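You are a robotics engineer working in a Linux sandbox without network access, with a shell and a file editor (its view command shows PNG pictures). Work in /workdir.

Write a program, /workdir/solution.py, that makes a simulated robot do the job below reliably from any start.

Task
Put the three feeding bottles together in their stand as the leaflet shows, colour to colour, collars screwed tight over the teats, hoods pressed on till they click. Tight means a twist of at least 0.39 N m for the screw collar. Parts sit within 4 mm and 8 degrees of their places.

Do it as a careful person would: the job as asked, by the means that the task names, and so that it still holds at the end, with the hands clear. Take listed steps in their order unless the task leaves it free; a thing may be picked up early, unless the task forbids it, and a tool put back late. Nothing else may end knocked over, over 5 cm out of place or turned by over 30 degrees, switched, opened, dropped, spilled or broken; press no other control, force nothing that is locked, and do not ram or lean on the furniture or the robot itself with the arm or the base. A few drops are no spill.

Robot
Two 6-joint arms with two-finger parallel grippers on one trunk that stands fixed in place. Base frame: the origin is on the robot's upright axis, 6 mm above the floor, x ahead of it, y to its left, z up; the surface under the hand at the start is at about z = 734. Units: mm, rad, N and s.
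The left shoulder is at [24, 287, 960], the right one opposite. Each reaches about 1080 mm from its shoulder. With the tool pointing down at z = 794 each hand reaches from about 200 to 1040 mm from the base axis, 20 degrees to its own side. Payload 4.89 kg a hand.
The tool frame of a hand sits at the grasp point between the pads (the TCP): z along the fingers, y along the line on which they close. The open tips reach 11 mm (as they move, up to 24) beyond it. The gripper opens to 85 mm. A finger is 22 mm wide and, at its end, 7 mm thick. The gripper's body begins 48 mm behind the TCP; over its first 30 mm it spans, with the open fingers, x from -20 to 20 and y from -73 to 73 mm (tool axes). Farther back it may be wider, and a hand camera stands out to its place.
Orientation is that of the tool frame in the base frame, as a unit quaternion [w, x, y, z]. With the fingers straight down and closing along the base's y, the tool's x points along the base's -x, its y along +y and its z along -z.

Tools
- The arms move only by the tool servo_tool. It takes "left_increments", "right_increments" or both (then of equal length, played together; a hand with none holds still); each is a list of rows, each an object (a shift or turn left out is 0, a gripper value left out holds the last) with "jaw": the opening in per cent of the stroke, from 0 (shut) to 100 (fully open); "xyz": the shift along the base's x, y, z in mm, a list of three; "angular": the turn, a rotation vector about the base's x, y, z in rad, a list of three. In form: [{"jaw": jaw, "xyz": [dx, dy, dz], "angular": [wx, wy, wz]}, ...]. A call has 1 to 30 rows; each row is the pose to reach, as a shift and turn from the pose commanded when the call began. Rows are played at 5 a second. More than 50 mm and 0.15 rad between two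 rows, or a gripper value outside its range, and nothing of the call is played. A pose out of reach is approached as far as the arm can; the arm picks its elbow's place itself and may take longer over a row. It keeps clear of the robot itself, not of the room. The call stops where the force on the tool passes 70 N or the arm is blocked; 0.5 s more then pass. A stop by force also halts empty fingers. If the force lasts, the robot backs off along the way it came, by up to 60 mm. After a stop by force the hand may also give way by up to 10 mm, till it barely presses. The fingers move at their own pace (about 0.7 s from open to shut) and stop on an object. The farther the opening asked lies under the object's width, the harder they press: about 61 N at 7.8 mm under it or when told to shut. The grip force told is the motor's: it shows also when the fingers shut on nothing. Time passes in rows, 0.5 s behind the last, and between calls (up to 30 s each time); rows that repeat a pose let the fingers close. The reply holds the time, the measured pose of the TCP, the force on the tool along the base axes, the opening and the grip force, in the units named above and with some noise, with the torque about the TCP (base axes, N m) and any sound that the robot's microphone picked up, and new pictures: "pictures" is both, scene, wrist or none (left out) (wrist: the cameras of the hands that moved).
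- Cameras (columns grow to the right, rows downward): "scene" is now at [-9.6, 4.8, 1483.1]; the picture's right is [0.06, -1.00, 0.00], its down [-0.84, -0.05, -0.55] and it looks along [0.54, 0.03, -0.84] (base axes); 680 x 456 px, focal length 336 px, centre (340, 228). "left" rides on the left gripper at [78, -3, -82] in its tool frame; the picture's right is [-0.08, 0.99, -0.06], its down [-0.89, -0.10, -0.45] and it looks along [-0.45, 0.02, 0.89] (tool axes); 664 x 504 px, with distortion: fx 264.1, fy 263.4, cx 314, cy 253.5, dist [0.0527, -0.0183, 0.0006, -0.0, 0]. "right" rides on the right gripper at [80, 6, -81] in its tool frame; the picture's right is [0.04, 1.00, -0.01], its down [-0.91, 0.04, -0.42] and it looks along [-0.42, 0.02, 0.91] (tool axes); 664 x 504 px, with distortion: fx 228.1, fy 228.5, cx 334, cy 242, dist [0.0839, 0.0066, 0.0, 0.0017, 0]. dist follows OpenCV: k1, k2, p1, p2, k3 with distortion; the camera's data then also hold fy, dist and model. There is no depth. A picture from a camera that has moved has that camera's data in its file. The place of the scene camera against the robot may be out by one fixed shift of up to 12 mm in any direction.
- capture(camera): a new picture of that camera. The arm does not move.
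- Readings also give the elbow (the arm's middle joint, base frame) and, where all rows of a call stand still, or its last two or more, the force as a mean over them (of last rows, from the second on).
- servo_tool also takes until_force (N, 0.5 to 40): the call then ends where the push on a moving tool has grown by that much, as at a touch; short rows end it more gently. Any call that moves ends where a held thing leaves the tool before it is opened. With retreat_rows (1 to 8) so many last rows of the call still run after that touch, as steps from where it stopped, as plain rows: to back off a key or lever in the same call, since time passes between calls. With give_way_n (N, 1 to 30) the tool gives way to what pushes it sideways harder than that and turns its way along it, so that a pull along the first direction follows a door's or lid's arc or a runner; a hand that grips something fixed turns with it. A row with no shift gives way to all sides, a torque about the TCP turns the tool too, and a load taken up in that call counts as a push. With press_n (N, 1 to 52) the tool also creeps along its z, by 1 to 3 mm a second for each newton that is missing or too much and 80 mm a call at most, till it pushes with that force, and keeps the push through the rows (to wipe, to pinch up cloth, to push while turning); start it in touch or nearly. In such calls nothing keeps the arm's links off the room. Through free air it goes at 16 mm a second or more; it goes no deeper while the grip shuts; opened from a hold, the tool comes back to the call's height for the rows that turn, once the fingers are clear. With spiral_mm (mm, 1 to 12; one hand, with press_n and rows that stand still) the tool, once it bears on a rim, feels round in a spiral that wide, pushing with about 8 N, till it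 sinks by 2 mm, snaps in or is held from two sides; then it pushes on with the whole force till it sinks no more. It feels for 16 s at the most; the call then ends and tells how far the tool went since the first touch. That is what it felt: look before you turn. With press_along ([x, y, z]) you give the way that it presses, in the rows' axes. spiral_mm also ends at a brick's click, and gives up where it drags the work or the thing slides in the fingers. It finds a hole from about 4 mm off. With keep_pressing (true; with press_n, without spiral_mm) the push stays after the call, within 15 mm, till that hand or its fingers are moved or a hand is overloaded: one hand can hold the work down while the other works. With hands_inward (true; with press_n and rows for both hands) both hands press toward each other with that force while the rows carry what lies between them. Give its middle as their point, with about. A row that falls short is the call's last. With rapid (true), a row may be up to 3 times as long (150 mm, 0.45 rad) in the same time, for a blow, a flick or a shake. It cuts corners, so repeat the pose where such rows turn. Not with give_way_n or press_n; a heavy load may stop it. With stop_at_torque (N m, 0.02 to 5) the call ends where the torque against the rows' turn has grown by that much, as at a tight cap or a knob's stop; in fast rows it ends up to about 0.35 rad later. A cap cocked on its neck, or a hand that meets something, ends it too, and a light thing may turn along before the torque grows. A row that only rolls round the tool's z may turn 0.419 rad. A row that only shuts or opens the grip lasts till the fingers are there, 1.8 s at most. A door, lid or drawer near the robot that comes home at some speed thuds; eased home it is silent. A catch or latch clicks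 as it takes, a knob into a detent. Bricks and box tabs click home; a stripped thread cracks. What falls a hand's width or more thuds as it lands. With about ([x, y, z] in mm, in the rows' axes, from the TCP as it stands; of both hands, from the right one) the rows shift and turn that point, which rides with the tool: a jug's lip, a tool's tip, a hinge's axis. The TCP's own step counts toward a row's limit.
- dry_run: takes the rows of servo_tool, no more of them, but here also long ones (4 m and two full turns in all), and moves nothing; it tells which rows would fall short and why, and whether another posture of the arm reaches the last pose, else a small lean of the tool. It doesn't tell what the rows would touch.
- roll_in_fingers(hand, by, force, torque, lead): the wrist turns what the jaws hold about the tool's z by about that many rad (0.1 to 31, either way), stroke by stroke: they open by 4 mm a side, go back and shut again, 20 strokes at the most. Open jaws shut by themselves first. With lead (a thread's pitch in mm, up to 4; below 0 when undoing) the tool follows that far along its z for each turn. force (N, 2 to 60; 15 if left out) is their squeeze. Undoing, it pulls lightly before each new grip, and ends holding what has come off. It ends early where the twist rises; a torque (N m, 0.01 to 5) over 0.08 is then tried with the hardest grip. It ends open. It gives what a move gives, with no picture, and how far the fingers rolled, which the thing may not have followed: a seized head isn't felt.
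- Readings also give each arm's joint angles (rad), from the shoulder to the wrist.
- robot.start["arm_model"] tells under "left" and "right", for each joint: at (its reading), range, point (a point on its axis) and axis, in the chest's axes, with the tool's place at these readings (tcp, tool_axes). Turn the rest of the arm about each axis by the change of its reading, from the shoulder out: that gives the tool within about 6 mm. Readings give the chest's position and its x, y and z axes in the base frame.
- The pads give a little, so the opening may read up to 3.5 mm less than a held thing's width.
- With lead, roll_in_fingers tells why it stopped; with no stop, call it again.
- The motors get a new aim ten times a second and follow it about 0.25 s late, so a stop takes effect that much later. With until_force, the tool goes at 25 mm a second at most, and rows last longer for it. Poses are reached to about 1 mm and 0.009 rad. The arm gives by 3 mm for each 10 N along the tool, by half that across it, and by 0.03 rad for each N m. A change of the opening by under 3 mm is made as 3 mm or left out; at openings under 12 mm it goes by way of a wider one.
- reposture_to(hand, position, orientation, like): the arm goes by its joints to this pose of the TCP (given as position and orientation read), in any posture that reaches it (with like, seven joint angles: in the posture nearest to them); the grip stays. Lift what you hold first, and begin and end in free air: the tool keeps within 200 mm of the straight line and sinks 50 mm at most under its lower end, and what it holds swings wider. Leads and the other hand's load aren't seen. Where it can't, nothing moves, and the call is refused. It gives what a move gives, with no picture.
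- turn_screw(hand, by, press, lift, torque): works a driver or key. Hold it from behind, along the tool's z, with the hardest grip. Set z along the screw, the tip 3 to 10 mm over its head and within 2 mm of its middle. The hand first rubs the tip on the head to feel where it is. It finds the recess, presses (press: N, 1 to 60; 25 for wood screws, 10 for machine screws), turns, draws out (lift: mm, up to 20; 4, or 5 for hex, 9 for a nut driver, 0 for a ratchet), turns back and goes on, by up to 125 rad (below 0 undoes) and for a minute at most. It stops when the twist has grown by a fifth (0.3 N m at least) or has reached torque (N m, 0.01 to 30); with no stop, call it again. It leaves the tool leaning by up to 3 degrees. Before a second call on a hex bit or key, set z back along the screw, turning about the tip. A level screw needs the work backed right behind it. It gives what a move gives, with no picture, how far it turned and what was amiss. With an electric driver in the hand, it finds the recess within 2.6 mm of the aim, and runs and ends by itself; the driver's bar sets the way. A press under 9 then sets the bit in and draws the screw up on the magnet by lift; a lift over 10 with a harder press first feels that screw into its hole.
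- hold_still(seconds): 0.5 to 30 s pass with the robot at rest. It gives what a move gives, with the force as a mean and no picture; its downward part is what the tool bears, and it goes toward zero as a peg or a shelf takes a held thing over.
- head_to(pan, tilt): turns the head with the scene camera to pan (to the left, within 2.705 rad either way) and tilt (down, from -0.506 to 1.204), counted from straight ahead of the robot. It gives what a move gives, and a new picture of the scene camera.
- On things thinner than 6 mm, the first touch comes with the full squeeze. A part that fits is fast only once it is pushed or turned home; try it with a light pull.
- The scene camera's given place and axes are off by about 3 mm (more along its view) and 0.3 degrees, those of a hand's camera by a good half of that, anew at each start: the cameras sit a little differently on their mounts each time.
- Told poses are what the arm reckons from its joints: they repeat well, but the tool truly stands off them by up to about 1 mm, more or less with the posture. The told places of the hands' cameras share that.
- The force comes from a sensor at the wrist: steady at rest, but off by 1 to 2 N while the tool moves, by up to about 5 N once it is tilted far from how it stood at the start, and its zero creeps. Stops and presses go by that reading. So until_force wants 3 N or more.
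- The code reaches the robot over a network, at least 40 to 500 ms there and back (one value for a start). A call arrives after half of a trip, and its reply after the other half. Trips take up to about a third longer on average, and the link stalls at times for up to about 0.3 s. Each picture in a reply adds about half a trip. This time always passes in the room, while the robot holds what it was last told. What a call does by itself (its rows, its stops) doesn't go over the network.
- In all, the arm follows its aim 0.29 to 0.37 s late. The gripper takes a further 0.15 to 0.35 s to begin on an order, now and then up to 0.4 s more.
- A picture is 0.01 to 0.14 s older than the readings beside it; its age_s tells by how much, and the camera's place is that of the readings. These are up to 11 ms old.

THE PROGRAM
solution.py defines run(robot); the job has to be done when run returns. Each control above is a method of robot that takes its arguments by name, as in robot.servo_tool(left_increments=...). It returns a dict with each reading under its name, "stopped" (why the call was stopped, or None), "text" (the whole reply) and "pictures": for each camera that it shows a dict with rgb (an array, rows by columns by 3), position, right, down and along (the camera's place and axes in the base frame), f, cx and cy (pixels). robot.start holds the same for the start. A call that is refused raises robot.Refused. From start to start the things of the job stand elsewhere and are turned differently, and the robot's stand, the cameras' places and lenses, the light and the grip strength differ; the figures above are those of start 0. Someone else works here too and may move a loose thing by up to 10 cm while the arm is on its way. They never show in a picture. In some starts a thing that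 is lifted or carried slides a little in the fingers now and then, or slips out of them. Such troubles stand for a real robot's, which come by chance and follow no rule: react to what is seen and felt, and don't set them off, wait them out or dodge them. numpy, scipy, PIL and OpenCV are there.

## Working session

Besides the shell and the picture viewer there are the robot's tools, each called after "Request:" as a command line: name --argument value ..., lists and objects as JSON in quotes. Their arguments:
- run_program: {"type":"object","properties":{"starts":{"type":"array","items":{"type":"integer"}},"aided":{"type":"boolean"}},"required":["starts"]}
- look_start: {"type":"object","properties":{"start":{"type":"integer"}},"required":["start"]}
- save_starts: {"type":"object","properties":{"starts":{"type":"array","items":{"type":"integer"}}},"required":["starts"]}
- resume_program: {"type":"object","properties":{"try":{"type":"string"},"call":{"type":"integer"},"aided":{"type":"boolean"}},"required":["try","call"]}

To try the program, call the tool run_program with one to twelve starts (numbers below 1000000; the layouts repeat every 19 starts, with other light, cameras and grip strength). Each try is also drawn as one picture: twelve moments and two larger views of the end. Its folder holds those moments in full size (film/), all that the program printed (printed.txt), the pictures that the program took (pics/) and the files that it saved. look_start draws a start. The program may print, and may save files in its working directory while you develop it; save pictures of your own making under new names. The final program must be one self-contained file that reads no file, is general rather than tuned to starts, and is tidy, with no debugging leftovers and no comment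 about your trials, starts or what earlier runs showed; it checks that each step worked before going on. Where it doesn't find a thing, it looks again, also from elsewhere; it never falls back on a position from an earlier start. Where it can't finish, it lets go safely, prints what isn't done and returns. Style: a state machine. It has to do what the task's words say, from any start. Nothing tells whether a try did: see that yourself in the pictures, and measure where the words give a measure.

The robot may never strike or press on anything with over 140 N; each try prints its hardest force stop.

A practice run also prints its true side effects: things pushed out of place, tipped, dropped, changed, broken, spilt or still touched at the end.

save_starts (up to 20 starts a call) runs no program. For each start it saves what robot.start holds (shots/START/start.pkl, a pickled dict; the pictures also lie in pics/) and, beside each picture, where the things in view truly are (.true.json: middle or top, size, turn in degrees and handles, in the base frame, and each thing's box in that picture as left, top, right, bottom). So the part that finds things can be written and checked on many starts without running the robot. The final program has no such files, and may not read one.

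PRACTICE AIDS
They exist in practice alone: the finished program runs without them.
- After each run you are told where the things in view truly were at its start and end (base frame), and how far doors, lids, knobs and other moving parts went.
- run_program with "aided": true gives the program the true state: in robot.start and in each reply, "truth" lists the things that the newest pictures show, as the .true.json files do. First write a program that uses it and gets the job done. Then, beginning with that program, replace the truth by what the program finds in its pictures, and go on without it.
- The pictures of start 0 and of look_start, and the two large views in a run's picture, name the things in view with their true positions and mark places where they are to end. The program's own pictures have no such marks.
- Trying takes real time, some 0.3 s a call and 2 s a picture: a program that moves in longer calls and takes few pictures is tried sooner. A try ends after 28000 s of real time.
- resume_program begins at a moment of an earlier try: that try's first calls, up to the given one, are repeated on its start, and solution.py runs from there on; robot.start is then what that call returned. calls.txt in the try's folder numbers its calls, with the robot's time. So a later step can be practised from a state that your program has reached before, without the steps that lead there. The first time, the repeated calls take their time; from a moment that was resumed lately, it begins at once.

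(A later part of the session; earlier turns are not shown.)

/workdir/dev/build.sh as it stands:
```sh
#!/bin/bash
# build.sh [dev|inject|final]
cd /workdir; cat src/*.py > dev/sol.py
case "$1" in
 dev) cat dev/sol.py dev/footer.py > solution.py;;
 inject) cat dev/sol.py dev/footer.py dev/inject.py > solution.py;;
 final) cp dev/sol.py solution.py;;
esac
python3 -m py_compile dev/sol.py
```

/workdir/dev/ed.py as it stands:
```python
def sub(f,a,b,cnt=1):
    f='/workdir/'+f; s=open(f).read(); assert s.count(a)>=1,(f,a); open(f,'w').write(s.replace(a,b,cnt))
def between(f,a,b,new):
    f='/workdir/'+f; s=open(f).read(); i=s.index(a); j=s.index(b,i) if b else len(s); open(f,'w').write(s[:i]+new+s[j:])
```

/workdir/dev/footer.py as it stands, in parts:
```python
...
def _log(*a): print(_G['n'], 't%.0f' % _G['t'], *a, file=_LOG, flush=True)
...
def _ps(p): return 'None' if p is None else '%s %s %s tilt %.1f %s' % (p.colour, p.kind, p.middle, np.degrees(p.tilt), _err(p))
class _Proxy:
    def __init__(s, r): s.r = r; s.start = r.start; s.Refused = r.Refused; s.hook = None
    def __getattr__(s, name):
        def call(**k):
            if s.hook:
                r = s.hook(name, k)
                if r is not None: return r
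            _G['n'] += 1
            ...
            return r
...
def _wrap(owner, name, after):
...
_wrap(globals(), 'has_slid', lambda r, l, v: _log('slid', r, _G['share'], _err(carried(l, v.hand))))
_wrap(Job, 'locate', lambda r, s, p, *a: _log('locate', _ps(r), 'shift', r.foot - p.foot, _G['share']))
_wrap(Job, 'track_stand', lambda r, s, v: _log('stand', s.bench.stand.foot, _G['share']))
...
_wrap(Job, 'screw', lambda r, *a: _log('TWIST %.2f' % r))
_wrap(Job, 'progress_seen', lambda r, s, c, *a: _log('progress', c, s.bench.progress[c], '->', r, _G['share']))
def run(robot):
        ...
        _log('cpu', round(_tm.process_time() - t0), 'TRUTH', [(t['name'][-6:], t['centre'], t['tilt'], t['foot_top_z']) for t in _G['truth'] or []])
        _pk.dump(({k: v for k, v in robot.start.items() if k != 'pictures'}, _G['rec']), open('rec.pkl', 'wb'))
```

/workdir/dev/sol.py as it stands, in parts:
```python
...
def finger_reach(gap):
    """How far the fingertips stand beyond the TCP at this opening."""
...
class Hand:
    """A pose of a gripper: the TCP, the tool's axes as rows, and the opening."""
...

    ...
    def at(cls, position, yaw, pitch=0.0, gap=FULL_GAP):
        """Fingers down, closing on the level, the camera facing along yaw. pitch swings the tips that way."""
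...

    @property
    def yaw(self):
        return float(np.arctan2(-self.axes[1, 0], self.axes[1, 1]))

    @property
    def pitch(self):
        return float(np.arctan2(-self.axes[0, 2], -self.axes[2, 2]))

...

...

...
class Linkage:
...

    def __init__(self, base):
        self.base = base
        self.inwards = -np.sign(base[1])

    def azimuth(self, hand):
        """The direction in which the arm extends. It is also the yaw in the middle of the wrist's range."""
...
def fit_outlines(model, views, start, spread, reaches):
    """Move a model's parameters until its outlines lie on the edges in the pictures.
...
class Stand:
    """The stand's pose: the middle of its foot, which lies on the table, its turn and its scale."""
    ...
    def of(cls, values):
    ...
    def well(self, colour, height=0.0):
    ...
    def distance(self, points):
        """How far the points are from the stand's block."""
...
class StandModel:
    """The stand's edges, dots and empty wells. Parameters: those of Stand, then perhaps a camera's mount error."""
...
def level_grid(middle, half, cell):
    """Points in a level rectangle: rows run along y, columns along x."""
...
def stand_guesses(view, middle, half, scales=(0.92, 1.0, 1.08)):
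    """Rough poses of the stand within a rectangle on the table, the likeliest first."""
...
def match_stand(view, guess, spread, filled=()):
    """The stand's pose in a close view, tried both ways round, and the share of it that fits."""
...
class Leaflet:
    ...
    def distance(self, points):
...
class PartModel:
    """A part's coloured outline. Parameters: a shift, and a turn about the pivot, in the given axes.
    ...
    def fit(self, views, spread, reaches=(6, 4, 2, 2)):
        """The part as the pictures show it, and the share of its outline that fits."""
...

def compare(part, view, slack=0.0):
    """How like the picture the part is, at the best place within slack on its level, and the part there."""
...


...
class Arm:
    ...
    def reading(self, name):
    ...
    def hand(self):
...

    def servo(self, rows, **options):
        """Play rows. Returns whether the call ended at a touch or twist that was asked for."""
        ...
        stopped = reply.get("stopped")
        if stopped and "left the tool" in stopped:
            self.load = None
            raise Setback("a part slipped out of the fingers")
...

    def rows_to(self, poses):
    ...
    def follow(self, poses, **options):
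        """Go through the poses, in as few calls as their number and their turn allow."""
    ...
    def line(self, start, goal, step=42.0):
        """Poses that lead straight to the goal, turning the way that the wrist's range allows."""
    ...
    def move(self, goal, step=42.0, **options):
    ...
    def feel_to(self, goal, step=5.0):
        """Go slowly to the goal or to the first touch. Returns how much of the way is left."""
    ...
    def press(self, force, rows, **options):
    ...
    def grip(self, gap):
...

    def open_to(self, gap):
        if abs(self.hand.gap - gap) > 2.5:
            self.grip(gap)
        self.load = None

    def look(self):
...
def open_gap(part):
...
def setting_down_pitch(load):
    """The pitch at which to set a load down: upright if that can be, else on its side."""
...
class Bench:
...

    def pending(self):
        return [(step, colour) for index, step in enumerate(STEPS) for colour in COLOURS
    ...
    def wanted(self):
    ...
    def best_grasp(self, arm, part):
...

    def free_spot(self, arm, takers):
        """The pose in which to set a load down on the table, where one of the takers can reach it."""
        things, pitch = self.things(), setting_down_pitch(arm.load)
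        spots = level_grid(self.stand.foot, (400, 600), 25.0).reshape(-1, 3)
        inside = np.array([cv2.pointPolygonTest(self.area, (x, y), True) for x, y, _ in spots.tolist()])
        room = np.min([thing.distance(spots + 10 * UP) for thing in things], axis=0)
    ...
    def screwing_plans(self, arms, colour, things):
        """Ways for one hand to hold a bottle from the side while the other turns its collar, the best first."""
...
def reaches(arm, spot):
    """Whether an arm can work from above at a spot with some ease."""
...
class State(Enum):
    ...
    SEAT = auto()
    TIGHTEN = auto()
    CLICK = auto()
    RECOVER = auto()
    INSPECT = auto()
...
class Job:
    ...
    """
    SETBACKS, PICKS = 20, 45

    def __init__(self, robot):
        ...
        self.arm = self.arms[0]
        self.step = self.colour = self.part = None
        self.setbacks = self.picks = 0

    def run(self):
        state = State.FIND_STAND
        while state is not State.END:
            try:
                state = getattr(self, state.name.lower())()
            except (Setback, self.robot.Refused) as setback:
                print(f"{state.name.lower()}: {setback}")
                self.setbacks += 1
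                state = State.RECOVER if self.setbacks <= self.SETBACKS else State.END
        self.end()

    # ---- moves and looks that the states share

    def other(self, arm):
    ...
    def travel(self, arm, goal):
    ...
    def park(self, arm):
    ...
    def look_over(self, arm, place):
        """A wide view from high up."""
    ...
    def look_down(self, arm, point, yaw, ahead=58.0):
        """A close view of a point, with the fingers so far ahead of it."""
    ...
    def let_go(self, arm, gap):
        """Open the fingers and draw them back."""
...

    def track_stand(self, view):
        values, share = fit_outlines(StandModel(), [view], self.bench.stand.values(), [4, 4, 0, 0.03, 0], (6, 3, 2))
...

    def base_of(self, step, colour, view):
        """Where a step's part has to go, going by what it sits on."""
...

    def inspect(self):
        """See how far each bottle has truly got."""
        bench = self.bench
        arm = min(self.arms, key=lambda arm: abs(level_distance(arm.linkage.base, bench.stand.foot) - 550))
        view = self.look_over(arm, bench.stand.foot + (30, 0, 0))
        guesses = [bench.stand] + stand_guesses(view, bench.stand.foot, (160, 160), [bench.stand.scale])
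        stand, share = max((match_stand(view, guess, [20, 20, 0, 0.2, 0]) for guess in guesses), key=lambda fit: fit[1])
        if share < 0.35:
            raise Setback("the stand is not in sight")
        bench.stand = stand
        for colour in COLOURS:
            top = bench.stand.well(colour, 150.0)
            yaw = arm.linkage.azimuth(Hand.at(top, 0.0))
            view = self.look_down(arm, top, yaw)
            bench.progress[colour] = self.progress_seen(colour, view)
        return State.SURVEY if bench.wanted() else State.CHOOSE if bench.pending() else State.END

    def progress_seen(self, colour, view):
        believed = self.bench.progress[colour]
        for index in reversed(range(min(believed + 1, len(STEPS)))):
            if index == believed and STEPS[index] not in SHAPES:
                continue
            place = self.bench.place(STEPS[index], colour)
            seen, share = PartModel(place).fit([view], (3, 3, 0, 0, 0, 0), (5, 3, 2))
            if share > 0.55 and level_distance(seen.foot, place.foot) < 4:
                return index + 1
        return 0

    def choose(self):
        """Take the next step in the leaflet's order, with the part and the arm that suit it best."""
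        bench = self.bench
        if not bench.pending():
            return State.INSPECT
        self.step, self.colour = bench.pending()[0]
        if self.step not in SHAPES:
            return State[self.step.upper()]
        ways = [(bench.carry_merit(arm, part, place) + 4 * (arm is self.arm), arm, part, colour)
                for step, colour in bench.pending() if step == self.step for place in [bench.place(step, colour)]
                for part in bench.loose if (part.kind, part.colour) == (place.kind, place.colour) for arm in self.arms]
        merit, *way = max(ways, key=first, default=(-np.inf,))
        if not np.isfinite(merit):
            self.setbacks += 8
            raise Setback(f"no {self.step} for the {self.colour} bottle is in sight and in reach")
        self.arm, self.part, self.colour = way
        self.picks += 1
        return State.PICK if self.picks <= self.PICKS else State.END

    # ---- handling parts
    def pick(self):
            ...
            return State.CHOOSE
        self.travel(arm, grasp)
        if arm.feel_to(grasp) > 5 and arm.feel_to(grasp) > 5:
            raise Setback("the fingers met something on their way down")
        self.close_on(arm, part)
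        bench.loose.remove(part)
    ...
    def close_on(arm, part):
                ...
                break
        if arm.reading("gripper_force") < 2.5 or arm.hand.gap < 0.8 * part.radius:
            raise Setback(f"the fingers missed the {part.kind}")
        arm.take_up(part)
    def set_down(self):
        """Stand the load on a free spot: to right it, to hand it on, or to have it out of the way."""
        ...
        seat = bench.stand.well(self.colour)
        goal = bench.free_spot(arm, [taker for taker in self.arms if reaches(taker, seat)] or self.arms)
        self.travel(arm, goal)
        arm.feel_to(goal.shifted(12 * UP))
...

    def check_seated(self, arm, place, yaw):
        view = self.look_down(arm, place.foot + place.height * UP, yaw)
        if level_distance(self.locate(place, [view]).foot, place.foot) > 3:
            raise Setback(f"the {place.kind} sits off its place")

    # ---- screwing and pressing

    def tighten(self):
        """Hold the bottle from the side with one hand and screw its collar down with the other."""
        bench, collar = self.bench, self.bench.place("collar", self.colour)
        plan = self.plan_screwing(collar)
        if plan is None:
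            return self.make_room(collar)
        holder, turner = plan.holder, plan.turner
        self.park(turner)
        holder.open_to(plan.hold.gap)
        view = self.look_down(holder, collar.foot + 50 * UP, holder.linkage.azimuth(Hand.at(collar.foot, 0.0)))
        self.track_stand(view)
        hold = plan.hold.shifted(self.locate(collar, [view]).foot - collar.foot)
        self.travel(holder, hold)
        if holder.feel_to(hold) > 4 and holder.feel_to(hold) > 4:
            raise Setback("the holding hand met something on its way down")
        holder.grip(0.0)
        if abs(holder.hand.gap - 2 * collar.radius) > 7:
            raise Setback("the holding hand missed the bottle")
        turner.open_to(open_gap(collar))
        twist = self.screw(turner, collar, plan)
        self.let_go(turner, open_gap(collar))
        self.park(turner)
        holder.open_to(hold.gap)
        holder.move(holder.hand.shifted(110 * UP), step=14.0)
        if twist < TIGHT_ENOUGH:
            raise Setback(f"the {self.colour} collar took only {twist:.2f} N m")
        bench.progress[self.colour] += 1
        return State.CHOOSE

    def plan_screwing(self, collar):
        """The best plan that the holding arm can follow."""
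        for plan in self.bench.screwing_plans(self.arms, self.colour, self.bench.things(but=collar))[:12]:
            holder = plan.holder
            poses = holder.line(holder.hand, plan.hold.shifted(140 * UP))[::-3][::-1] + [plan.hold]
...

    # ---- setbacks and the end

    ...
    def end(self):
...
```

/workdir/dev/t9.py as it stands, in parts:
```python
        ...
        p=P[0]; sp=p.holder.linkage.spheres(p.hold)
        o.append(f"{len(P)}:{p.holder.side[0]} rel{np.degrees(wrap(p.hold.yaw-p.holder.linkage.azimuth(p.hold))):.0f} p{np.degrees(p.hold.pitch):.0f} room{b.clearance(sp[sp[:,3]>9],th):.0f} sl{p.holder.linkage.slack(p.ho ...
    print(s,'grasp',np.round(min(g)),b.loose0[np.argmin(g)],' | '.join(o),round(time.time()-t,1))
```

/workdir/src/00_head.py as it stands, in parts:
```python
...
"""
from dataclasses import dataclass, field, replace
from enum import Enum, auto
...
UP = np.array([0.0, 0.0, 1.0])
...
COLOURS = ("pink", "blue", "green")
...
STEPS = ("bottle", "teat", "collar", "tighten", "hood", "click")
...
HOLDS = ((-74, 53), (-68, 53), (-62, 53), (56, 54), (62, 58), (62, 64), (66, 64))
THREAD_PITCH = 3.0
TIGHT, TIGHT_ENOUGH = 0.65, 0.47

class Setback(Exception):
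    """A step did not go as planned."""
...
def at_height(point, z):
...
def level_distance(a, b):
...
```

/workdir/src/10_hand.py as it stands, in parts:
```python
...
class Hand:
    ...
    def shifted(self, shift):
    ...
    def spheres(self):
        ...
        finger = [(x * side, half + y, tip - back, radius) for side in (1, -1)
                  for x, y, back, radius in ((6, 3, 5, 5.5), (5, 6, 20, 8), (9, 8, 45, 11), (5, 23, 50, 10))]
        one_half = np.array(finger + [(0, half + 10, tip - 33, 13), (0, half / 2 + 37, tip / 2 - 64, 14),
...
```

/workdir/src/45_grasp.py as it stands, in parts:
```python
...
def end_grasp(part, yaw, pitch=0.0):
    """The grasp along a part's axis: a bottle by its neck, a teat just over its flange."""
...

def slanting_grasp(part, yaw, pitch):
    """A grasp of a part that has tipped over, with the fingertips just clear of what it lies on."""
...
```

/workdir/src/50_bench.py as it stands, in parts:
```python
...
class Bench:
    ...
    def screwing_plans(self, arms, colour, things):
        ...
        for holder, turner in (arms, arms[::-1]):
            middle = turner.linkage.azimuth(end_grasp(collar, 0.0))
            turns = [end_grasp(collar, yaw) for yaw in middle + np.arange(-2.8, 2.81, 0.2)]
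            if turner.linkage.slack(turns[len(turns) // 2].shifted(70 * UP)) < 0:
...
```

```bash
cd /workdir && python3 - <<'EOF'
import sys; sys.path.insert(0,'dev')
from ed import *
sub('src/10_hand.py','(9, 8, 45, 11)','(8, 7, 45, 10)')
sub('src/45_grasp.py','''def slanting_grasp''','''def turning_grasp(collar, yaw):
    """The grasp for screwing a collar down to this place, high enough to clear the holding hand."""
    return end_grasp(collar, yaw).shifted(3 * UP)


def slanting_grasp''')
sub('src/50_bench.py','''end_grasp(collar, 0.0))
            turns = [end_grasp(collar, yaw)''','''turning_grasp(collar, 0.0))
            turns = [turning_grasp(collar, yaw)''')
EOF
dev/build.sh dev; cd dev; sed -i 's/end_grasp(b.place/turning_grasp(b.place/' t9.py; python3 t9.py | cut -d']' -f2-
```

```text
 125:l rel-126 p56 room25 sl123 btw10 st0.8 | 30:r rel74 p66 room12 sl60 btw7 st1.6 | 380:l rel23 p56 room26 sl185 btw10 st1.2 2.3
 409:r rel-64 p-74 room19 sl70 btw18 st1.2 | 38:l rel8 p-74 room13 sl126 btw13 st1.6 | 329:l rel39 p-74 room18 sl184 btw14 st1.6 2.6
 238:l rel110 p-68 room19 sl65 btw7 st1.6 | 12:l rel51 p62 room9 sl98 btw7 st1.6 | 18:l rel65 p56 room16 sl9 btw3 st1.6 1.3
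 398:r rel-82 p62 room17 sl62 btw11 st1.6 | 32:l rel65 p-74 room14 sl63 btw6 st1.6 | 141:r rel116 p56 room27 sl128 btw11 st1.2 2.4
 212:l rel71 p-74 room17 sl40 btw19 st1.6 | 11:r rel-46 p62 room10 sl174 btw4 st1.6 | 300:r rel-55 p-74 room18 sl111 btw18 st1.2 1.9
 402:r rel81 p62 room19 sl63 btw12 st1.6 | 36:r rel111 p-68 room14 sl69 btw8 st1.6 | 239:l rel34 p-74 room20 sl82 btw14 st1.6 2.4
 335:l rel68 p-74 room17 sl52 btw17 st1.6 | 32:l rel35 p62 room10 sl220 btw8 st1.6 | 260:r rel-57 p-74 room17 sl99 btw16 st1.6 2.5
 302:l rel65 p-74 room19 sl65 btw14 st1.6 | 56:l rel-117 p-68 room14 sl89 btw6 st1.6 | 338:r rel-56 p-74 room20 sl106 btw13 st1.6 2.4
 310:l rel58 p-74 room18 sl95 btw16 st1.2 | 27:r rel-23 p62 room10 sl274 btw8 st1.6 | 170:r rel-60 p-74 room15 sl86 btw19 st1.6 2.0
 364:l rel60 p-74 room19 sl88 btw18 st1.2 | 26:l rel52 p66 room12 sl141 btw8 st1.6 | 240:r rel-58 p-74 room18 sl95 btw16 st1.6 2.2
 396:l rel68 p-74 room18 sl49 btw17 st1.2 | 28:l rel-110 p-68 room11 sl62 btw5 st1.6 | 300:r rel-65 p-74 room17 sl62 btw20 st1.6 2.7
 285:r rel-37 p56 room21 sl208 btw6 st1.6 | 23:r rel83 p62 room9 sl61 btw6 st1.6 | 246:l rel51 p-74 room17 sl103 btw17 st1.2 2.4
 348:r rel-57 p-74 room18 sl98 btw20 st1.2 | 55:r rel-29 p-74 room11 sl113 btw14 st1.6 | 379:l rel60 p-74 room17 sl86 btw12 st1.6 2.7
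 362:l rel67 p-74 room18 sl57 btw13 st1.6 | 43:l rel54 p66 room12 sl132 btw7 st1.6 | 245:r rel-59 p-74 room18 sl91 btw16 st1.6 2.3
 339:r rel-68 p-74 room18 sl52 btw17 st1.6 | 56:r rel-29 p-74 room12 sl178 btw12 st1.6 | 406:l rel62 p-74 room18 sl78 btw21 st1.6 2.6
 345:r rel-70 p-74 room16 sl45 btw17 st1.6 | 26:r rel-64 p62 room9 sl106 btw6 st1.6 | 356:l rel63 p-74 room16 sl71 btw11 st1.6 2.9
 148:r rel-67 p-74 room17 sl56 btw20 st0.8 | 19:l rel-96 p62 room10 sl59 btw8 st1.6 | 290:r rel-24 p56 room23 sl236 btw8 st1.2 2.4
 327:l rel50 p-74 room19 sl110 btw17 st1.2 | 28:r rel-45 p66 room13 sl162 btw7 st1.6 | 265:r rel-66 p-74 room19 sl61 btw18 st1.6 2.3
 419:l rel67 p-74 room19 sl54 btw15 st1.6 | 66:l rel30 p-74 room14 sl71 btw14 st1.6 | 311:r rel-63 p-74 room19 sl72 btw21 st1.6 2.4
```

```bash
cd /workdir && python3 - <<'EOF'
import sys; sys.path.insert(0,'dev')
from ed import *
A='src/40_arm.py'; J='src/60_job.py'; B='src/50_bench.py'
sub(A,'''        if stopped and "left the tool" in stopped:
''','''        if stopped and "left the tool" in stopped or self.load is not None and not self.grips(self.load):
''')
sub(A,'''    def open_to(self, gap):
        if abs(self.hand.gap - gap) > 2.5:
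            self.grip(gap)
        self.load = None
''','''    def grips(self, part):
        return self.reading("gripper_force") > 1.5 and self.hand.gap > 0.6 * part.radius

    def open_to(self, gap):
        self.load = None
        if abs(self.hand.gap - gap) > 2.5:
            self.grip(gap)
''')
sub(A,'''    def servo(self, rows''','''    @property
    def twist(self):
        """The torque on the tool about the upright."""
        return float(self.reading("torque")[2])

    def servo(self, rows''')
sub(B,'''    def pending(self):''','''    def filled(self):
        return [colour for colour in COLOURS if self.progress[colour]]

    def pending(self):''')
sub(B,'''    def free_spot(self, arm, takers):
        """The pose in which to set a load down on the table, where one of the takers can reach it."""
        things, pitch = self.things(), setting_down_pitch(arm.load)
        spots = level_grid(self.stand.foot, (400, 600), 25.0).reshape(-1, 3)
''','''    def free_spot(self, arm, takers, off_stand):
        """The pose in which to set a load down on the table, so far off the stand and in a taker's reach."""
        things, pitch = self.things(), setting_down_pitch(arm.load)
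        spots = level_grid(self.stand.foot, (400, 600), 25.0).reshape(-1, 3)
        spots = spots[self.stand.distance(spots) > off_stand]
''')
sub(J,'''    TIGHTEN = auto()
    CLICK = auto()
''','''    HOLD = auto()
    MAKE_ROOM = auto()
    TIGHTEN = auto()
    CLICK = auto()
    CENTRE = auto()
''')
sub(J,'self.step = self.colour = self.part = None','self.step = self.colour = self.part = self.plan = None')
between(J,'''    def track_stand''','''    def base_of''','''    def reach_down(self, arm, goal):
        """Go over a pose and down to it by feel."""
        self.travel(arm, goal)
        if arm.feel_to(goal) > 4 and arm.feel_to(goal) > 4:
            raise Setback(f"the {arm.side} hand met something on its way down")

    def handiest(self, part):
        """The arm that best works on a part from above, and its yaw for that."""
        ways = [(merit + 8 * (arm is self.arm), arm, grasp.yaw)
                for arm in self.arms for merit, grasp in [self.bench.best_grasp(arm, part)]]
        _, self.arm, yaw = max(ways, key=first)
        self.park(self.other(self.arm))
        return self.arm, yaw

    def track_stand(self, view):
        bench = self.bench
        values, share = fit_outlines(StandModel(bench.filled()), [view], bench.stand.values(),
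                                     [4, 4, 0, 0.03, 0], (9, 6, 3, 2))
        if share < 0.3:
            raise Setback("the stand is not where it was")
        bench.stand = Stand.of(values)

    @staticmethod
    def locate(part, views, rise=0.0):
        seen, share = fit_upright(part, views, rise)
        if share < 0.45:
            raise Setback(f"the {part.colour} {part.kind} is not where it should be")
        return seen

''')
between(J,'''    def inspect(self):''','''    def choose(self):''','''    def inspect(self):
        """See how far each bottle has truly got, and at the end whether it stands in the middle of its well."""
        bench, askew = self.bench, []
        self.find_stand_again()
        if self.arm.load is not None:
            self.set_down()
        for colour in COLOURS:
            arm, yaw = self.handiest(bench.place("hood", colour))
            view = self.look_down(arm, bench.stand.well(colour, 150.0), yaw)
            self.track_stand(view)
            bench.progress[colour], top = self.progress_seen(colour, view)
            if top is not None and level_distance(top.foot, bench.stand.well(colour)) > 2.5:
                askew.append(colour)
        if bench.pending():
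            return State.SURVEY if bench.wanted() else State.CHOOSE
        self.colour = askew[0] if askew else None
        return State.CENTRE if askew else State.END

    def find_stand_again(self):
        bench = self.bench
        arm = self.arm if self.arm.load is not None else self.handiest(bench.place("hood", "blue"))[0]
        view = self.look_over(arm, bench.stand.foot + (30, 0, 0))
        guesses = [bench.stand] + stand_guesses(view, bench.stand.foot, (160, 160), [bench.stand.scale])
        fits = [match_stand(view, guess, [20, 20, 0, 0.2, 0], bench.filled()) for guess in guesses]
        stand, share = max(fits, key=lambda fit: fit[1])
        if share < 0.3:
            raise Setback("the stand is not in sight")
        bench.stand = stand

    def progress_seen(self, colour, view):
        """How many steps a view from above shows to be done in a well, and the uppermost part there."""
        believed = self.bench.progress[colour]
        fits = [(0.45, 0, None)]
        for done in (1, 2, 3 if believed < 4 else 4, 5 if believed < 6 else 6):
            top, share = fit_upright(self.bench.place(STEPS[done - 1], colour), [view])
            fits.append((share + 0.15 * (done == believed), done, top))
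        return max(fits, key=first)[1:]

''')
sub(J,'''            return State[self.step.upper()]
''','''            return State.HOLD if self.step == "tighten" else State.CLICK
''')
sub(J,'''        self.travel(arm, grasp)
        if arm.feel_to(grasp) > 5 and arm.feel_to(grasp) > 5:
            raise Setback("the fingers met something on their way down")
''','''        self.reach_down(arm, grasp)
''')
sub(J,'''        if arm.reading("gripper_force") < 2.5 or arm.hand.gap < 0.8 * part.radius:
''','''        if not arm.grips(part):
''')
sub(J,'''        goal = bench.free_spot(arm, [taker for taker in self.arms if reaches(taker, seat)] or self.arms)
''','''        takers = [taker for taker in self.arms if reaches(taker, seat)] or self.arms
        goal = bench.free_spot(arm, takers, 190.0 if self.step == "tighten" else 0.0)
''')
between(J,'''    def check_seated''','''    # ---- setbacks and the end''','''    def check_seated(self, arm, place, yaw):
        view = self.look_down(arm, place.foot + place.height * UP, yaw)
        if level_distance(self.locate(place, [view]).foot, place.foot) > (3 if place.kind == "teat" else 7):
            raise Setback(f"the {place.kind} sits off its place")

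    # ---- screwing and pressing

    def hold(self):
        """Grip a bottle from the side, in the middle of its well, so that it cannot turn."""
        bench, self.plan = self.bench, self.plan_screwing()
        if self.plan is None:
            return State.MAKE_ROOM
        arm, planned = self.plan.holder, bench.place("collar", self.colour)
        self.park(self.plan.turner)
        arm.open_to(self.plan.hold.gap)
        view = self.look_down(arm, planned.foot + 50 * UP, arm.linkage.azimuth(Hand.at(planned.foot, 0.0)))
        self.track_stand(view)
        place = bench.place("collar", self.colour)
        seen = self.locate(place, [view])
        self.reach_down(arm, self.plan.hold.shifted(seen.foot - planned.foot))
        self.clamp(arm, seen)
        arm.move(arm.hand.shifted(place.foot - seen.foot), step=1.5)
        return State.TIGHTEN

    @staticmethod
    def clamp(arm, part):
        arm.grip(0.0)
        if abs(arm.hand.gap - 2 * part.radius) > 7:
            raise Setback(f"the {arm.side} hand missed its grip")

    def plan_screwing(self):
        """The best plan that the holding arm can follow."""
        things = self.bench.things(but=self.bench.place("collar", self.colour))
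        for plan in self.bench.screwing_plans(self.arms, self.colour, things)[:30]:
            holder = plan.holder
            poses = holder.line(holder.hand, plan.hold.shifted(140 * UP))[::-3][::-1] + [plan.hold]
            reply = self.robot.dry_run(**{f"{holder.side}_increments": holder.rows_to(poses)})
            if "short" not in reply["text"]:
                return plan
        return None

    def make_room(self):
        """Choose a loose part to be moved out of the holding hand's way."""
        bench, collar = self.bench, self.bench.place("collar", self.colour)
        things = bench.things(but=collar)
        for part in sorted(bench.loose, key=lambda part: level_distance(part.middle, collar.middle)):
            things = [thing for thing in things if thing is not part]
            if bench.screwing_plans(self.arms, self.colour, things):
                self.part = part
                self.handiest(part)
                return State.PICK
        raise Setback(f"there is no room to hold the {self.colour} bottle")

    def tighten(self):
        """Screw the collar of the held bottle down, see that it is home, and take both hands away."""
        holder, turner, home = self.plan.holder, self.plan.turner, self.bench.place("tighten", self.colour)
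        turner.open_to(open_gap(home))
        twist = self.screw(turner, replace(home, foot=at_height(self.measure_collar(home).foot, home.foot[2])))
        self.let_go(turner, open_gap(home))
        proud = self.measure_collar(home).foot[2] - home.foot[2]
        self.park(turner)
        holder.open_to(self.plan.hold.gap)
        holder.move(holder.hand.shifted(110 * UP), step=14.0)
        if twist < TIGHT_ENOUGH or proud > 3:
            raise Setback(f"the {self.colour} collar took {twist:.2f} N m and stands {proud:.0f} mm proud")
        self.bench.progress[self.colour] += 1
        return State.CHOOSE

    def measure_collar(self, home):
        """The held bottle's collar, with its height, from two views."""
        arm, yaw = self.plan.turner, self.plan.yaw - self.plan.stroke / 2
        views = [self.look_down(arm, home.foot + 47 * UP, yaw, ahead) for ahead in (66.0, 0.0)]
        return self.locate(replace(home, foot=home.foot + 3 * UP), views, rise=5.0)

    def screw(self, arm, collar):
        """Turn a collar clockwise, stroke by stroke, until it is tight. Returns the twist that it took.

        Where the open hand feels a twist, it has met the other hand, and the stroke is shortened at that end.
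        """
        start, stroke = turning_grasp(collar, self.plan.yaw), self.plan.stroke
        self.reach_down(arm, start.turned(-stroke / 2))
        rest, turned, twist = arm.twist, 0.0, 0.0
        while turned < MOST_TURN and twist < TIGHT_ENOUGH and stroke > 0.3:
            if arm.move(start, stop_at_torque=0.2) or abs(arm.twist - rest) > 0.08:
                start, stroke = start.turned(-0.2), stroke - 0.2
                continue
            self.clamp(arm, collar)
            rows = [{"angular": [0.0, 0.0, -turn], "xyz": [0.0, 0.0, -0.8 - THREAD_PITCH * turn / (2 * np.pi)]}
                    for turn in np.linspace(0, stroke, 2 + int(stroke / 0.06))[1:]]
            if arm.servo(rows, stop_at_torque=0.3) or abs(arm.twist - rest) > 0.25:
                twist = self.nip_up(arm, rest)
            turned += stroke
            arm.open_to(start.gap)
            if abs(arm.twist - rest) > 0.08:
                twist, stroke = 0.0, stroke - 0.2
        return twist

    @staticmethod
    def nip_up(arm, rest):
        """Turn on in small steps until the twist at rest is well over what is asked. Returns the most that it took."""
        most = 0.0
        for _ in range(8):
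            arm.servo([{"angular": [0.0, 0.0, -0.035]}] * 4)
            most = max(most, arm.twist - rest)
            if most >= TIGHT:
                break
        return most

    def click(self):
        """Press on a hood's top with shut fingers until it clicks, or has had more than any catch takes."""
        arm, yaw = self.handiest(self.bench.place("hood", self.colour))
        arm.grip(0.0)
        hood = self.look_at_hood(arm, yaw)
        top = Hand.at(hood.foot + (hood.height + finger_reach(0.0)) * UP, yaw, gap=0.0)
        self.travel(arm, top)
        arm.heard_snap = False
        arm.feel_to(top.shifted(-8 * UP), step=2.5)
        for force in (35, 52, 52):
            if not arm.heard_snap:
                arm.press(force, 10)
        proud = arm.hand.position[2] - top.position[2]
        self.let_go(arm, 0.0)
        if not arm.heard_snap and not -5 < proud < 0.5:
            raise Setback(f"the {self.colour} hood did not click")
        self.bench.progress[self.colour] += 1
        return State.CHOOSE

    def look_at_hood(self, arm, yaw):
        view = self.look_down(arm, self.bench.stand.well(self.colour, 155.0), yaw)
        self.track_stand(view)
        return self.locate(self.bench.place("hood", self.colour), [view])

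    def centre(self):
        """Slide a finished bottle to the middle of its well."""
        arm, yaw = self.handiest(self.bench.place("hood", self.colour))
        arm.open_to(open_gap(self.bench.place("hood", self.colour)))
        hood = self.look_at_hood(arm, yaw)
        self.reach_down(arm, end_grasp(hood, yaw))
        self.clamp(arm, hood)
        arm.move(arm.hand.shifted(self.bench.place("hood", self.colour).foot - hood.foot), step=1.0)
        self.let_go(arm, open_gap(hood))
        return State.INSPECT

''')
sub('src/00_head.py','THREAD_PITCH = 3.0\n','THREAD_PITCH, MOST_TURN = 3.0, 22.0\n')
sub('src/35_part.py','''def compare(part''','''def fit_upright(part, views, rise=0.0):
    """A part in the stand as the pictures show it, and the share of its outline that fits."""
    return PartModel(part, core=20.0 * (part.kind == "collar")).fit(views, (4, 4, rise, 0, 0, 0), (8, 5, 3, 2))


def compare(part''')
# state budget
between(J,'''    SETBACKS, PICKS''','''
    def __init__''','''    MOST_VISITS = {State.FIND_STAND: 3, State.SURVEY: 14, State.PICK: 45, State.HOLD: 12, State.CLICK: 8,
                   State.CENTRE: 5, State.RECOVER: 20}
''')
between(J,'''        self.setbacks = self.picks = 0
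''','''    # ---- moves and looks''','''
    def run(self):
        state, visits = State.FIND_STAND, Counter()
        while state is not State.END and visits[state] < self.MOST_VISITS.get(state, 200):
            visits[state] += 1
            try:
                state = getattr(self, state.name.lower())()
            except (Setback, self.robot.Refused) as setback:
                print(f"{state.name.lower()}: {setback}")
                state = State.RECOVER
        self.end()

''')
sub(J,'''            self.setbacks += 8
''','')
sub(J,'''        self.picks += 1
        return State.PICK if self.picks <= self.PICKS else State.END
''','''        return State.PICK
''')
sub('src/00_head.py','from dataclasses','from collections import Counter\nfrom dataclasses')
F='dev/footer.py'
sub(F,"_log('progress', c, s.bench.progress[c], '->', r, _G['share']))","_log('progress', c, s.bench.progress[c], '->', r[0], r[1] and (r[1].foot - s.bench.stand.well(c))[:2]))\n_wrap(Job, 'plan_screwing', lambda p, s: _log('plan', p and (p.holder.side, np.degrees([p.hold.yaw, p.hold.pitch, p.yaw]), p.stroke)))\n_wrap(Job, 'nip_up', lambda r, arm, rest: (arm.look() if _G['truth'] else 0, _log('nip %.2f' % r, _rel())))\n_wrap(Job, 'measure_collar', lambda r, *a: _log('relyaw', _rel()))")
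sub(F,"class _Proxy","""def _rel():
    T = _G['truth'] or []
    return [(c['centre'][:2], (c['yaw'] - b['yaw']) % 360) for c in T for b in T if c['name'] == 'screw collar' and b['name'] == 'feeding bottle' and level_distance(c['centre'], b['centre']) < 8]
class _Proxy""")
sub(F,"        _pk.dump(({k","        _pk.dump({a.side: a.mount_error for a in job.arms}, open('job.pkl', 'wb'))\n        _pk.dump(({k")
sub(F,"_wrap(Job, 'locate', lambda r, s, p, *a:","_wrap(Job, 'locate', lambda r, p, *a:")
EOF
dev/build.sh dev; cd dev; python3 t5.py | tail -24; python3 -m pyflakes sol.py 2>&1 | head
```

```text
('teat', 'openfix') mean [ 0.02 -0.02  0.42  0.    1.  ] sd [0.68 0.49 0.61 0.  ] minshare 0.99
('teat', 'open') mean [ 0.2  -0.03  0.19 -0.24  1.  ] sd [0.47 0.5  0.95 0.16] minshare 0.99
('teat', 'shutfix') mean [-0.02  0.38  0.42  0.    0.36] sd [0.53 0.96 0.61 0.  ] minshare 0.26
('teat', 'shut') mean [-1.61  0.36  2.75  3.75  0.44] sd [0.68 0.91 0.66 0.94] minshare 0.31
('teat', 'target') mean [-1.17  0.12  2.05  3.11  0.44] sd [0.58 1.05 1.15 1.31] minshare 0.3
('teat', 'targetdiff') mean [ 0.42  0.14 -0.28 -0.64  0.44] sd [0.52 1.15 1.18 1.1 ] minshare 0.3
('teat', 'above') mean [-1.55 -0.06  2.75  4.07  0.44] sd [0.74 0.75 0.78 1.24] minshare 0.27
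('teat', 'abovediff') mean [ 0.04 -0.03  0.42  0.32  0.44] sd [0.67 0.8  0.96 1.32] minshare 0.27
('collar', 'openfix') mean [0.02 0.13 0.1  0.   0.98] sd [0.47 0.55 0.46 0.  ] minshare 0.95
('collar', 'open') mean [ 0.09  0.13 -0.    0.04  0.99] sd [0.39 0.55 0.69 0.16] minshare 0.94
('collar', 'shutfix') mean [ 0.06 -0.17  0.09  0.    0.94] sd [0.4  0.61 0.46 0.  ] minshare 0.84
('collar', 'shut') mean [ 0.08 -0.17  0.07  0.    0.96] sd [0.34 0.6  0.64 0.17] minshare 0.89
('collar', 'target') mean [-0.07  0.01  0.16 -0.18  0.86] sd [0.47 0.4  0.74 0.36] minshare 0.72
('collar', 'targetdiff') mean [-0.09  0.01  0.18 -0.19  0.86] sd [0.61 0.4  0.65 0.4 ] minshare 0.72
('collar', 'above') mean [ 0.04  0.11  0.07 -0.14  0.77] sd [0.45 0.4  0.73 0.39] minshare 0.67
('collar', 'abovediff') mean [ 0.03  0.12  0.1  -0.15  0.77] sd [0.47 0.4  0.59 0.39] minshare 0.67
('hood', 'openfix') mean [-0.05  0.13  0.02  0.    0.86] sd [0.6  0.5  0.68 0.  ] minshare 0.75
('hood', 'open') mean [ 0.02  0.13  0.04 -0.45  0.87] sd [0.62 0.49 0.93 0.73] minshare 0.74
('hood', 'shutfix') mean [0.17 0.02 0.15 0.   0.75] sd [0.56 0.54 0.64 0.  ] minshare 0.67
('hood', 'shut') mean [ 0.45  0.01  0.25 -1.4   0.78] sd [0.77 0.53 0.84 1.43] minshare 0.69
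('hood', 'target') mean [ 0.43  0.22  0.52 -2.19  0.78] sd [0.76 0.49 0.62 1.36] minshare 0.7
('hood', 'targetdiff') mean [ 0.15  0.23  0.43 -0.79  0.78] sd [0.62 0.52 0.86 1.54] minshare 0.7
('hood', 'above') mean [ 0.83  0.02 -0.01 -1.59  0.57] sd [0.72 0.44 0.99 1.71] minshare 0.48
('hood', 'abovediff') mean [ 0.55  0.03 -0.1  -0.2   0.57] sd [0.59 0.46 1.02 1.16] minshare 0.48
python3.13: No module named pyflakes
```

Request:
run_program --starts '[0,2,11,15,8,16]' --aided true

```text
start 0: the program ran to its end; ended at 1287 s after 521 calls; force stops 0; side effects: none; picture: runs/015_start0/film.png
truly, at the start (base frame, mm): bottle stand middle [534.0, 12.0, 748.0], turned 172.0 degrees; feeding bottle middle [672.0, 296.0, 782.0], turned -142.0 degrees; latex teat middle [550.0, 357.0, 757.0], turned -112.0 degrees; feeding bottle middle [339.0, 105.0, 782.0], turned 34.0 degrees; latex teat middle [301.0, -246.0, 757.0], turned 156.0 degrees; feeding bottle middle [439.0, 453.0, 782.0], turned -79.0 degrees; latex teat middle [424.0, 200.0, 757.0], turned -118.0 degrees; screw collar middle [291.0, -327.0, 745.0], turned -127.0 degrees; teat hood middle [617.0, 125.0, 757.0], turned -6.0 degrees; screw collar middle [552.0, -280.0, 745.0], turned 87.0 degrees; teat hood middle [414.0, -285.0, 757.0], turned -34.0 degrees; screw collar middle [580.0, -211.0, 745.0], turned 10.0 degrees; teat hood middle [408.0, -178.0, 757.0], turned 141.0 degrees; bottle leaflet middle [840.0, 25.0, 866.0], turned -105.0 degrees
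truly, at the end (base frame, mm): bottle stand middle [536.0, 12.0, 748.0], turned 172.0 degrees; feeding bottle middle [626.0, -8.0, 788.0], turned -180.0 degrees; feeding bottle middle [535.0, 6.0, 788.0], turned 32.0 degrees; feeding bottle middle [444.0, 18.0, 788.0], turned -137.0 degrees; screw collar middle [626.0, -8.0, 837.0], turned 137.0 degrees; teat hood middle [626.0, -8.0, 866.0], turned -22.0 degrees; screw collar middle [535.0, 6.0, 837.0], turned 42.0 degrees; teat hood middle [535.0, 6.0, 866.0], turned -4.0 degrees; screw collar middle [444.0, 18.0, 837.0], turned -92.0 degrees; teat hood middle [444.0, 18.0, 866.0], turned 154.0 degrees
Done.

start 2: the program ran to its end; ended at 1472 s after 676 calls; force stops 0; side effects: none; picture: runs/015_start2/film.png
truly, at the start (base frame, mm): bottle stand middle [762.0, -148.0, 749.0], turned -80.0 degrees; feeding bottle middle [855.0, 15.0, 781.0], turned -166.0 degrees; latex teat middle [617.0, 53.0, 758.0], turned -78.0 degrees; feeding bottle middle [725.0, 45.0, 781.0], turned 98.0 degrees; latex teat middle [647.0, -110.0, 758.0], turned 95.0 degrees; feeding bottle middle [675.0, 263.0, 781.0], turned 8.0 degrees; latex teat middle [641.0, 181.0, 758.0], turned 65.0 degrees; screw collar middle [763.0, -342.0, 747.0], turned 164.0 degrees; teat hood middle [703.0, -419.0, 758.0], turned -5.0 degrees; screw collar middle [628.0, -267.0, 747.0], turned -42.0 degrees; teat hood middle [733.0, -511.0, 758.0], turned 72.0 degrees; screw collar middle [822.0, -559.0, 747.0], turned -120.0 degrees; teat hood middle [557.0, 249.0, 758.0], turned -88.0 degrees
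truly, at the end (base frame, mm): bottle stand middle [760.0, -147.0, 749.0], turned -79.0 degrees; feeding bottle middle [749.0, -64.0, 787.0], turned 177.0 degrees; latex teat middle [782.0, -230.0, 848.0], turned -138.0 degrees; feeding bottle middle [765.0, -146.0, 787.0], turned 132.0 degrees; latex teat middle [766.0, -146.0, 848.0], turned 155.0 degrees; feeding bottle middle [782.0, -230.0, 787.0], turned -33.0 degrees; latex teat middle [749.0, -64.0, 848.0], turned 108.0 degrees; screw collar middle [749.0, -64.0, 832.0], turned 141.0 degrees; teat hood middle [749.0, -64.0, 859.0], turned 43.0 degrees; screw collar middle [765.0, -146.0, 832.0], turned -14.0 degrees; teat hood middle [765.0, -146.0, 859.0], turned 142.0 degrees; screw collar middle [781.0, -230.0, 832.0], turned -173.0 degrees; teat hood middle [781.0, -230.0, 859.0], turned -168.0 degrees
pick: the fingers missed the bottle
seat: the amber teat is not where it should be
pick: a part slipped out of the fingers
seat: the amber teat is not where it should be
seat: the amber teat is not where it should be
Done.

start 11: the program ran to its end; ended at 1097 s after 502 calls; force stops 0; side effects: none; picture: runs/015_start11/film.png
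truly, at the start (base frame, mm): bottle stand middle [510.0, -2.0, 756.0], turned 1.0 degrees; feeding bottle middle [757.0, -26.0, 787.0], turned -96.0 degrees; latex teat middle [676.0, -185.0, 765.0], turned -98.0 degrees; feeding bottle middle [552.0, 163.0, 787.0], turned -120.0 degrees; latex teat middle [494.0, -439.0, 765.0], turned -154.0 degrees; feeding bottle middle [489.0, 303.0, 787.0], turned -64.0 degrees; latex teat middle [589.0, -343.0, 765.0], turned -140.0 degrees; screw collar middle [509.0, -238.0, 754.0], turned 138.0 degrees; teat hood middle [423.0, 173.0, 764.0], turned -72.0 degrees; screw collar middle [386.0, -239.0, 754.0], turned -82.0 degrees; teat hood middle [527.0, 86.0, 764.0], turned 92.0 degrees; screw collar middle [687.0, -434.0, 754.0], turned -64.0 degrees; teat hood middle [554.0, 363.0, 764.0], turned -5.0 degrees; bottle leaflet middle [902.0, 6.0, 873.0], turned -93.0 degrees
truly, at the end (base frame, mm): bottle stand middle [511.0, -2.0, 756.0], turned 0.0 degrees; feeding bottle middle [428.0, 2.0, 793.0], turned -103.0 degrees; feeding bottle middle [510.0, 3.0, 793.0], turned -127.0 degrees; feeding bottle middle [593.0, 4.0, 793.0], turned -87.0 degrees; screw collar middle [428.0, 2.0, 837.0], turned -125.0 degrees; teat hood middle [428.0, 2.0, 863.0], turned -71.0 degrees; screw collar middle [510.0, 3.0, 837.0], turned -30.0 degrees; teat hood middle [510.0, 3.0, 863.0], turned 130.0 degrees; screw collar middle [593.0, 4.0, 837.0], turned 19.0 degrees; teat hood middle [593.0, 4.0, 863.0], turned -42.0 degrees
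pick: a part slipped out of the fingers
Done.

start 15: the program ran to its end; ended at 5190 s after 1831 calls; force stops 0; side effects: none; picture: runs/015_start15/film.png
truly, at the start (base frame, mm): bottle stand middle [383.0, 1.0, 747.0], turned 86.0 degrees; feeding bottle middle [627.0, 105.0, 778.0], turned 105.0 degrees; latex teat middle [500.0, -465.0, 756.0], turned 80.0 degrees; feeding bottle middle [449.0, 244.0, 778.0], turned 162.0 degrees; latex teat middle [540.0, 76.0, 756.0], turned 112.0 degrees; feeding bottle middle [438.0, 406.0, 778.0], turned 30.0 degrees; latex teat middle [691.0, -290.0, 756.0], turned 43.0 degrees; screw collar middle [428.0, -312.0, 745.0], turned 126.0 degrees; teat hood middle [367.0, 304.0, 756.0], turned 170.0 degrees; screw collar middle [549.0, -163.0, 745.0], turned -122.0 degrees; teat hood middle [521.0, 286.0, 756.0], turned -47.0 degrees; screw collar middle [541.0, -366.0, 745.0], turned 38.0 degrees; teat hood middle [519.0, -41.0, 756.0], turned -155.0 degrees; bottle leaflet middle [807.0, 74.0, 875.0], turned -82.0 degrees
truly, at the end (base frame, mm): bottle stand middle [396.0, -4.0, 747.0], turned 87.0 degrees; feeding bottle middle [386.0, -85.0, 784.0], turned 74.0 degrees; latex teat middle [500.0, -465.0, 756.0], turned 80.0 degrees; feeding bottle middle [479.0, 7.0, 759.0], turned -9.0 degrees; latex teat middle [386.0, -86.0, 844.0], turned 92.0 degrees; feeding bottle middle [429.0, 459.0, 778.0], turned 27.0 degrees; latex teat middle [691.0, -290.0, 756.0], turned 43.0 degrees; screw collar middle [386.0, -85.0, 833.0], turned 137.0 degrees; teat hood middle [367.0, 304.0, 756.0], turned 170.0 degrees; screw collar middle [392.0, -5.0, 751.0], turned -114.0 degrees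; teat hood middle [521.0, 286.0, 756.0], turned -47.0 degrees; screw collar middle [541.0, -366.0, 745.0], turned 38.0 degrees; teat hood middle [543.0, -82.0, 756.0], turned -131.0 degrees
pick: the left hand met something on its way down
seat: the amber teat is not where it should be
seat: the blue collar is not where it should be
seat: a part slipped out of the fingers
seat: a part slipped out of the fingers
pick: the left hand met something on its way down
pick: the left hand met something on its way down
pick: the left hand met something on its way down
pick: the left hand met something on its way down
pick: the left hand met something on its way down
pick: the left hand met something on its way down
pick: the left hand met something on its way down
pick: the left hand met something on its way down
Not done: bottle (blue), teat (blue), collar (blue), collar (green), tighten (pink), tighten (blue), tighten (green), hood (pink), hood (blue), hood (green), click (pink), click (blue), click (green)

start 8: the program ran to its end; ended at 1138 s after 507 calls; force stops 0; side effects: none; picture: runs/015_start8/film.png
truly, at the start (base frame, mm): bottle stand middle [656.0, -30.0, 758.0], turned -84.0 degrees; feeding bottle middle [492.0, 143.0, 790.0], turned 89.0 degrees; latex teat middle [503.0, -264.0, 767.0], turned 103.0 degrees; feeding bottle middle [543.0, 319.0, 790.0], turned 58.0 degrees; latex teat middle [433.0, 176.0, 767.0], turned 63.0 degrees; feeding bottle middle [419.0, -117.0, 790.0], turned -124.0 degrees; latex teat middle [474.0, -41.0, 767.0], turned -63.0 degrees; screw collar middle [623.0, -431.0, 755.0], turned -33.0 degrees; teat hood middle [410.0, -290.0, 766.0], turned -157.0 degrees; screw collar middle [493.0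, -534.0, 755.0], turned -164.0 degrees; teat hood middle [491.0, 218.0, 766.0], turned -32.0 degrees; screw collar middle [466.0, -342.0, 755.0], turned 7.0 degrees; teat hood middle [661.0, -283.0, 766.0], turned 92.0 degrees; bottle leaflet middle [917.0, -134.0, 880.0], turned -99.0 degrees
truly, at the end (base frame, mm): bottle stand middle [657.0, -30.0, 758.0], turned -84.0 degrees; feeding bottle middle [652.0, 56.0, 796.0], turned 86.0 degrees; latex teat middle [652.0, 57.0, 859.0], turned 131.0 degrees; feeding bottle middle [663.0, -30.0, 796.0], turned 17.0 degrees; latex teat middle [664.0, -31.0, 859.0], turned 20.0 degrees; feeding bottle middle [671.0, -116.0, 796.0], turned -118.0 degrees; latex teat middle [671.0, -115.0, 859.0], turned -79.0 degrees; screw collar middle [652.0, 56.0, 843.0], turned -53.0 degrees; teat hood middle [652.0, 56.0, 870.0], turned -128.0 degrees; screw collar middle [663.0, -30.0, 843.0], turned -140.0 degrees; teat hood middle [663.0, -30.0, 870.0], turned -24.0 degrees; screw collar middle [671.0, -116.0, 842.0], turned -61.0 degrees; teat hood middle [671.0, -116.0, 870.0], turned 121.0 degrees
Done.

start 16: the program ran to its end; ended at 1180 s after 558 calls; force stops 0; side effects: none; picture: runs/015_start16/film.png
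truly, at the start (base frame, mm): bottle stand middle [441.0, 117.0, 752.0], turned -178.0 degrees; feeding bottle middle [330.0, 232.0, 784.0], turned 0.0 degrees; latex teat middle [434.0, 367.0, 761.0], turned -120.0 degrees; feeding bottle middle [596.0, 410.0, 784.0], turned 49.0 degrees; latex teat middle [441.0, -203.0, 761.0], turned -162.0 degrees; feeding bottle middle [535.0, 472.0, 784.0], turned 50.0 degrees; latex teat middle [650.0, -219.0, 761.0], turned -90.0 degrees; screw collar middle [311.0, -33.0, 749.0], turned -102.0 degrees; teat hood middle [520.0, 274.0, 761.0], turned -41.0 degrees; screw collar middle [515.0, -52.0, 749.0], turned -149.0 degrees; teat hood middle [372.0, 387.0, 761.0], turned 119.0 degrees; screw collar middle [499.0, -253.0, 749.0], turned 152.0 degrees; teat hood middle [456.0, 15.0, 761.0], turned -74.0 degrees; bottle leaflet middle [774.0, 99.0, 872.0], turned -74.0 degrees
truly, at the end (base frame, mm): bottle stand middle [441.0, 117.0, 752.0], turned -178.0 degrees; feeding bottle middle [527.0, 116.0, 790.0], turned -6.0 degrees; feeding bottle middle [441.0, 112.0, 790.0], turned 14.0 degrees; feeding bottle middle [355.0, 108.0, 790.0], turned 5.0 degrees; screw collar middle [527.0, 116.0, 836.0], turned -124.0 degrees; teat hood middle [527.0, 116.0, 864.0], turned -61.0 degrees; screw collar middle [441.0, 112.0, 836.0], turned 149.0 degrees; teat hood middle [441.0, 112.0, 864.0], turned 82.0 degrees; screw collar middle [355.0, 108.0, 836.0], turned 134.0 degrees; teat hood middle [355.0, 108.0, 864.0], turned -154.0 degrees
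pick: a part slipped out of the fingers
Done.
```

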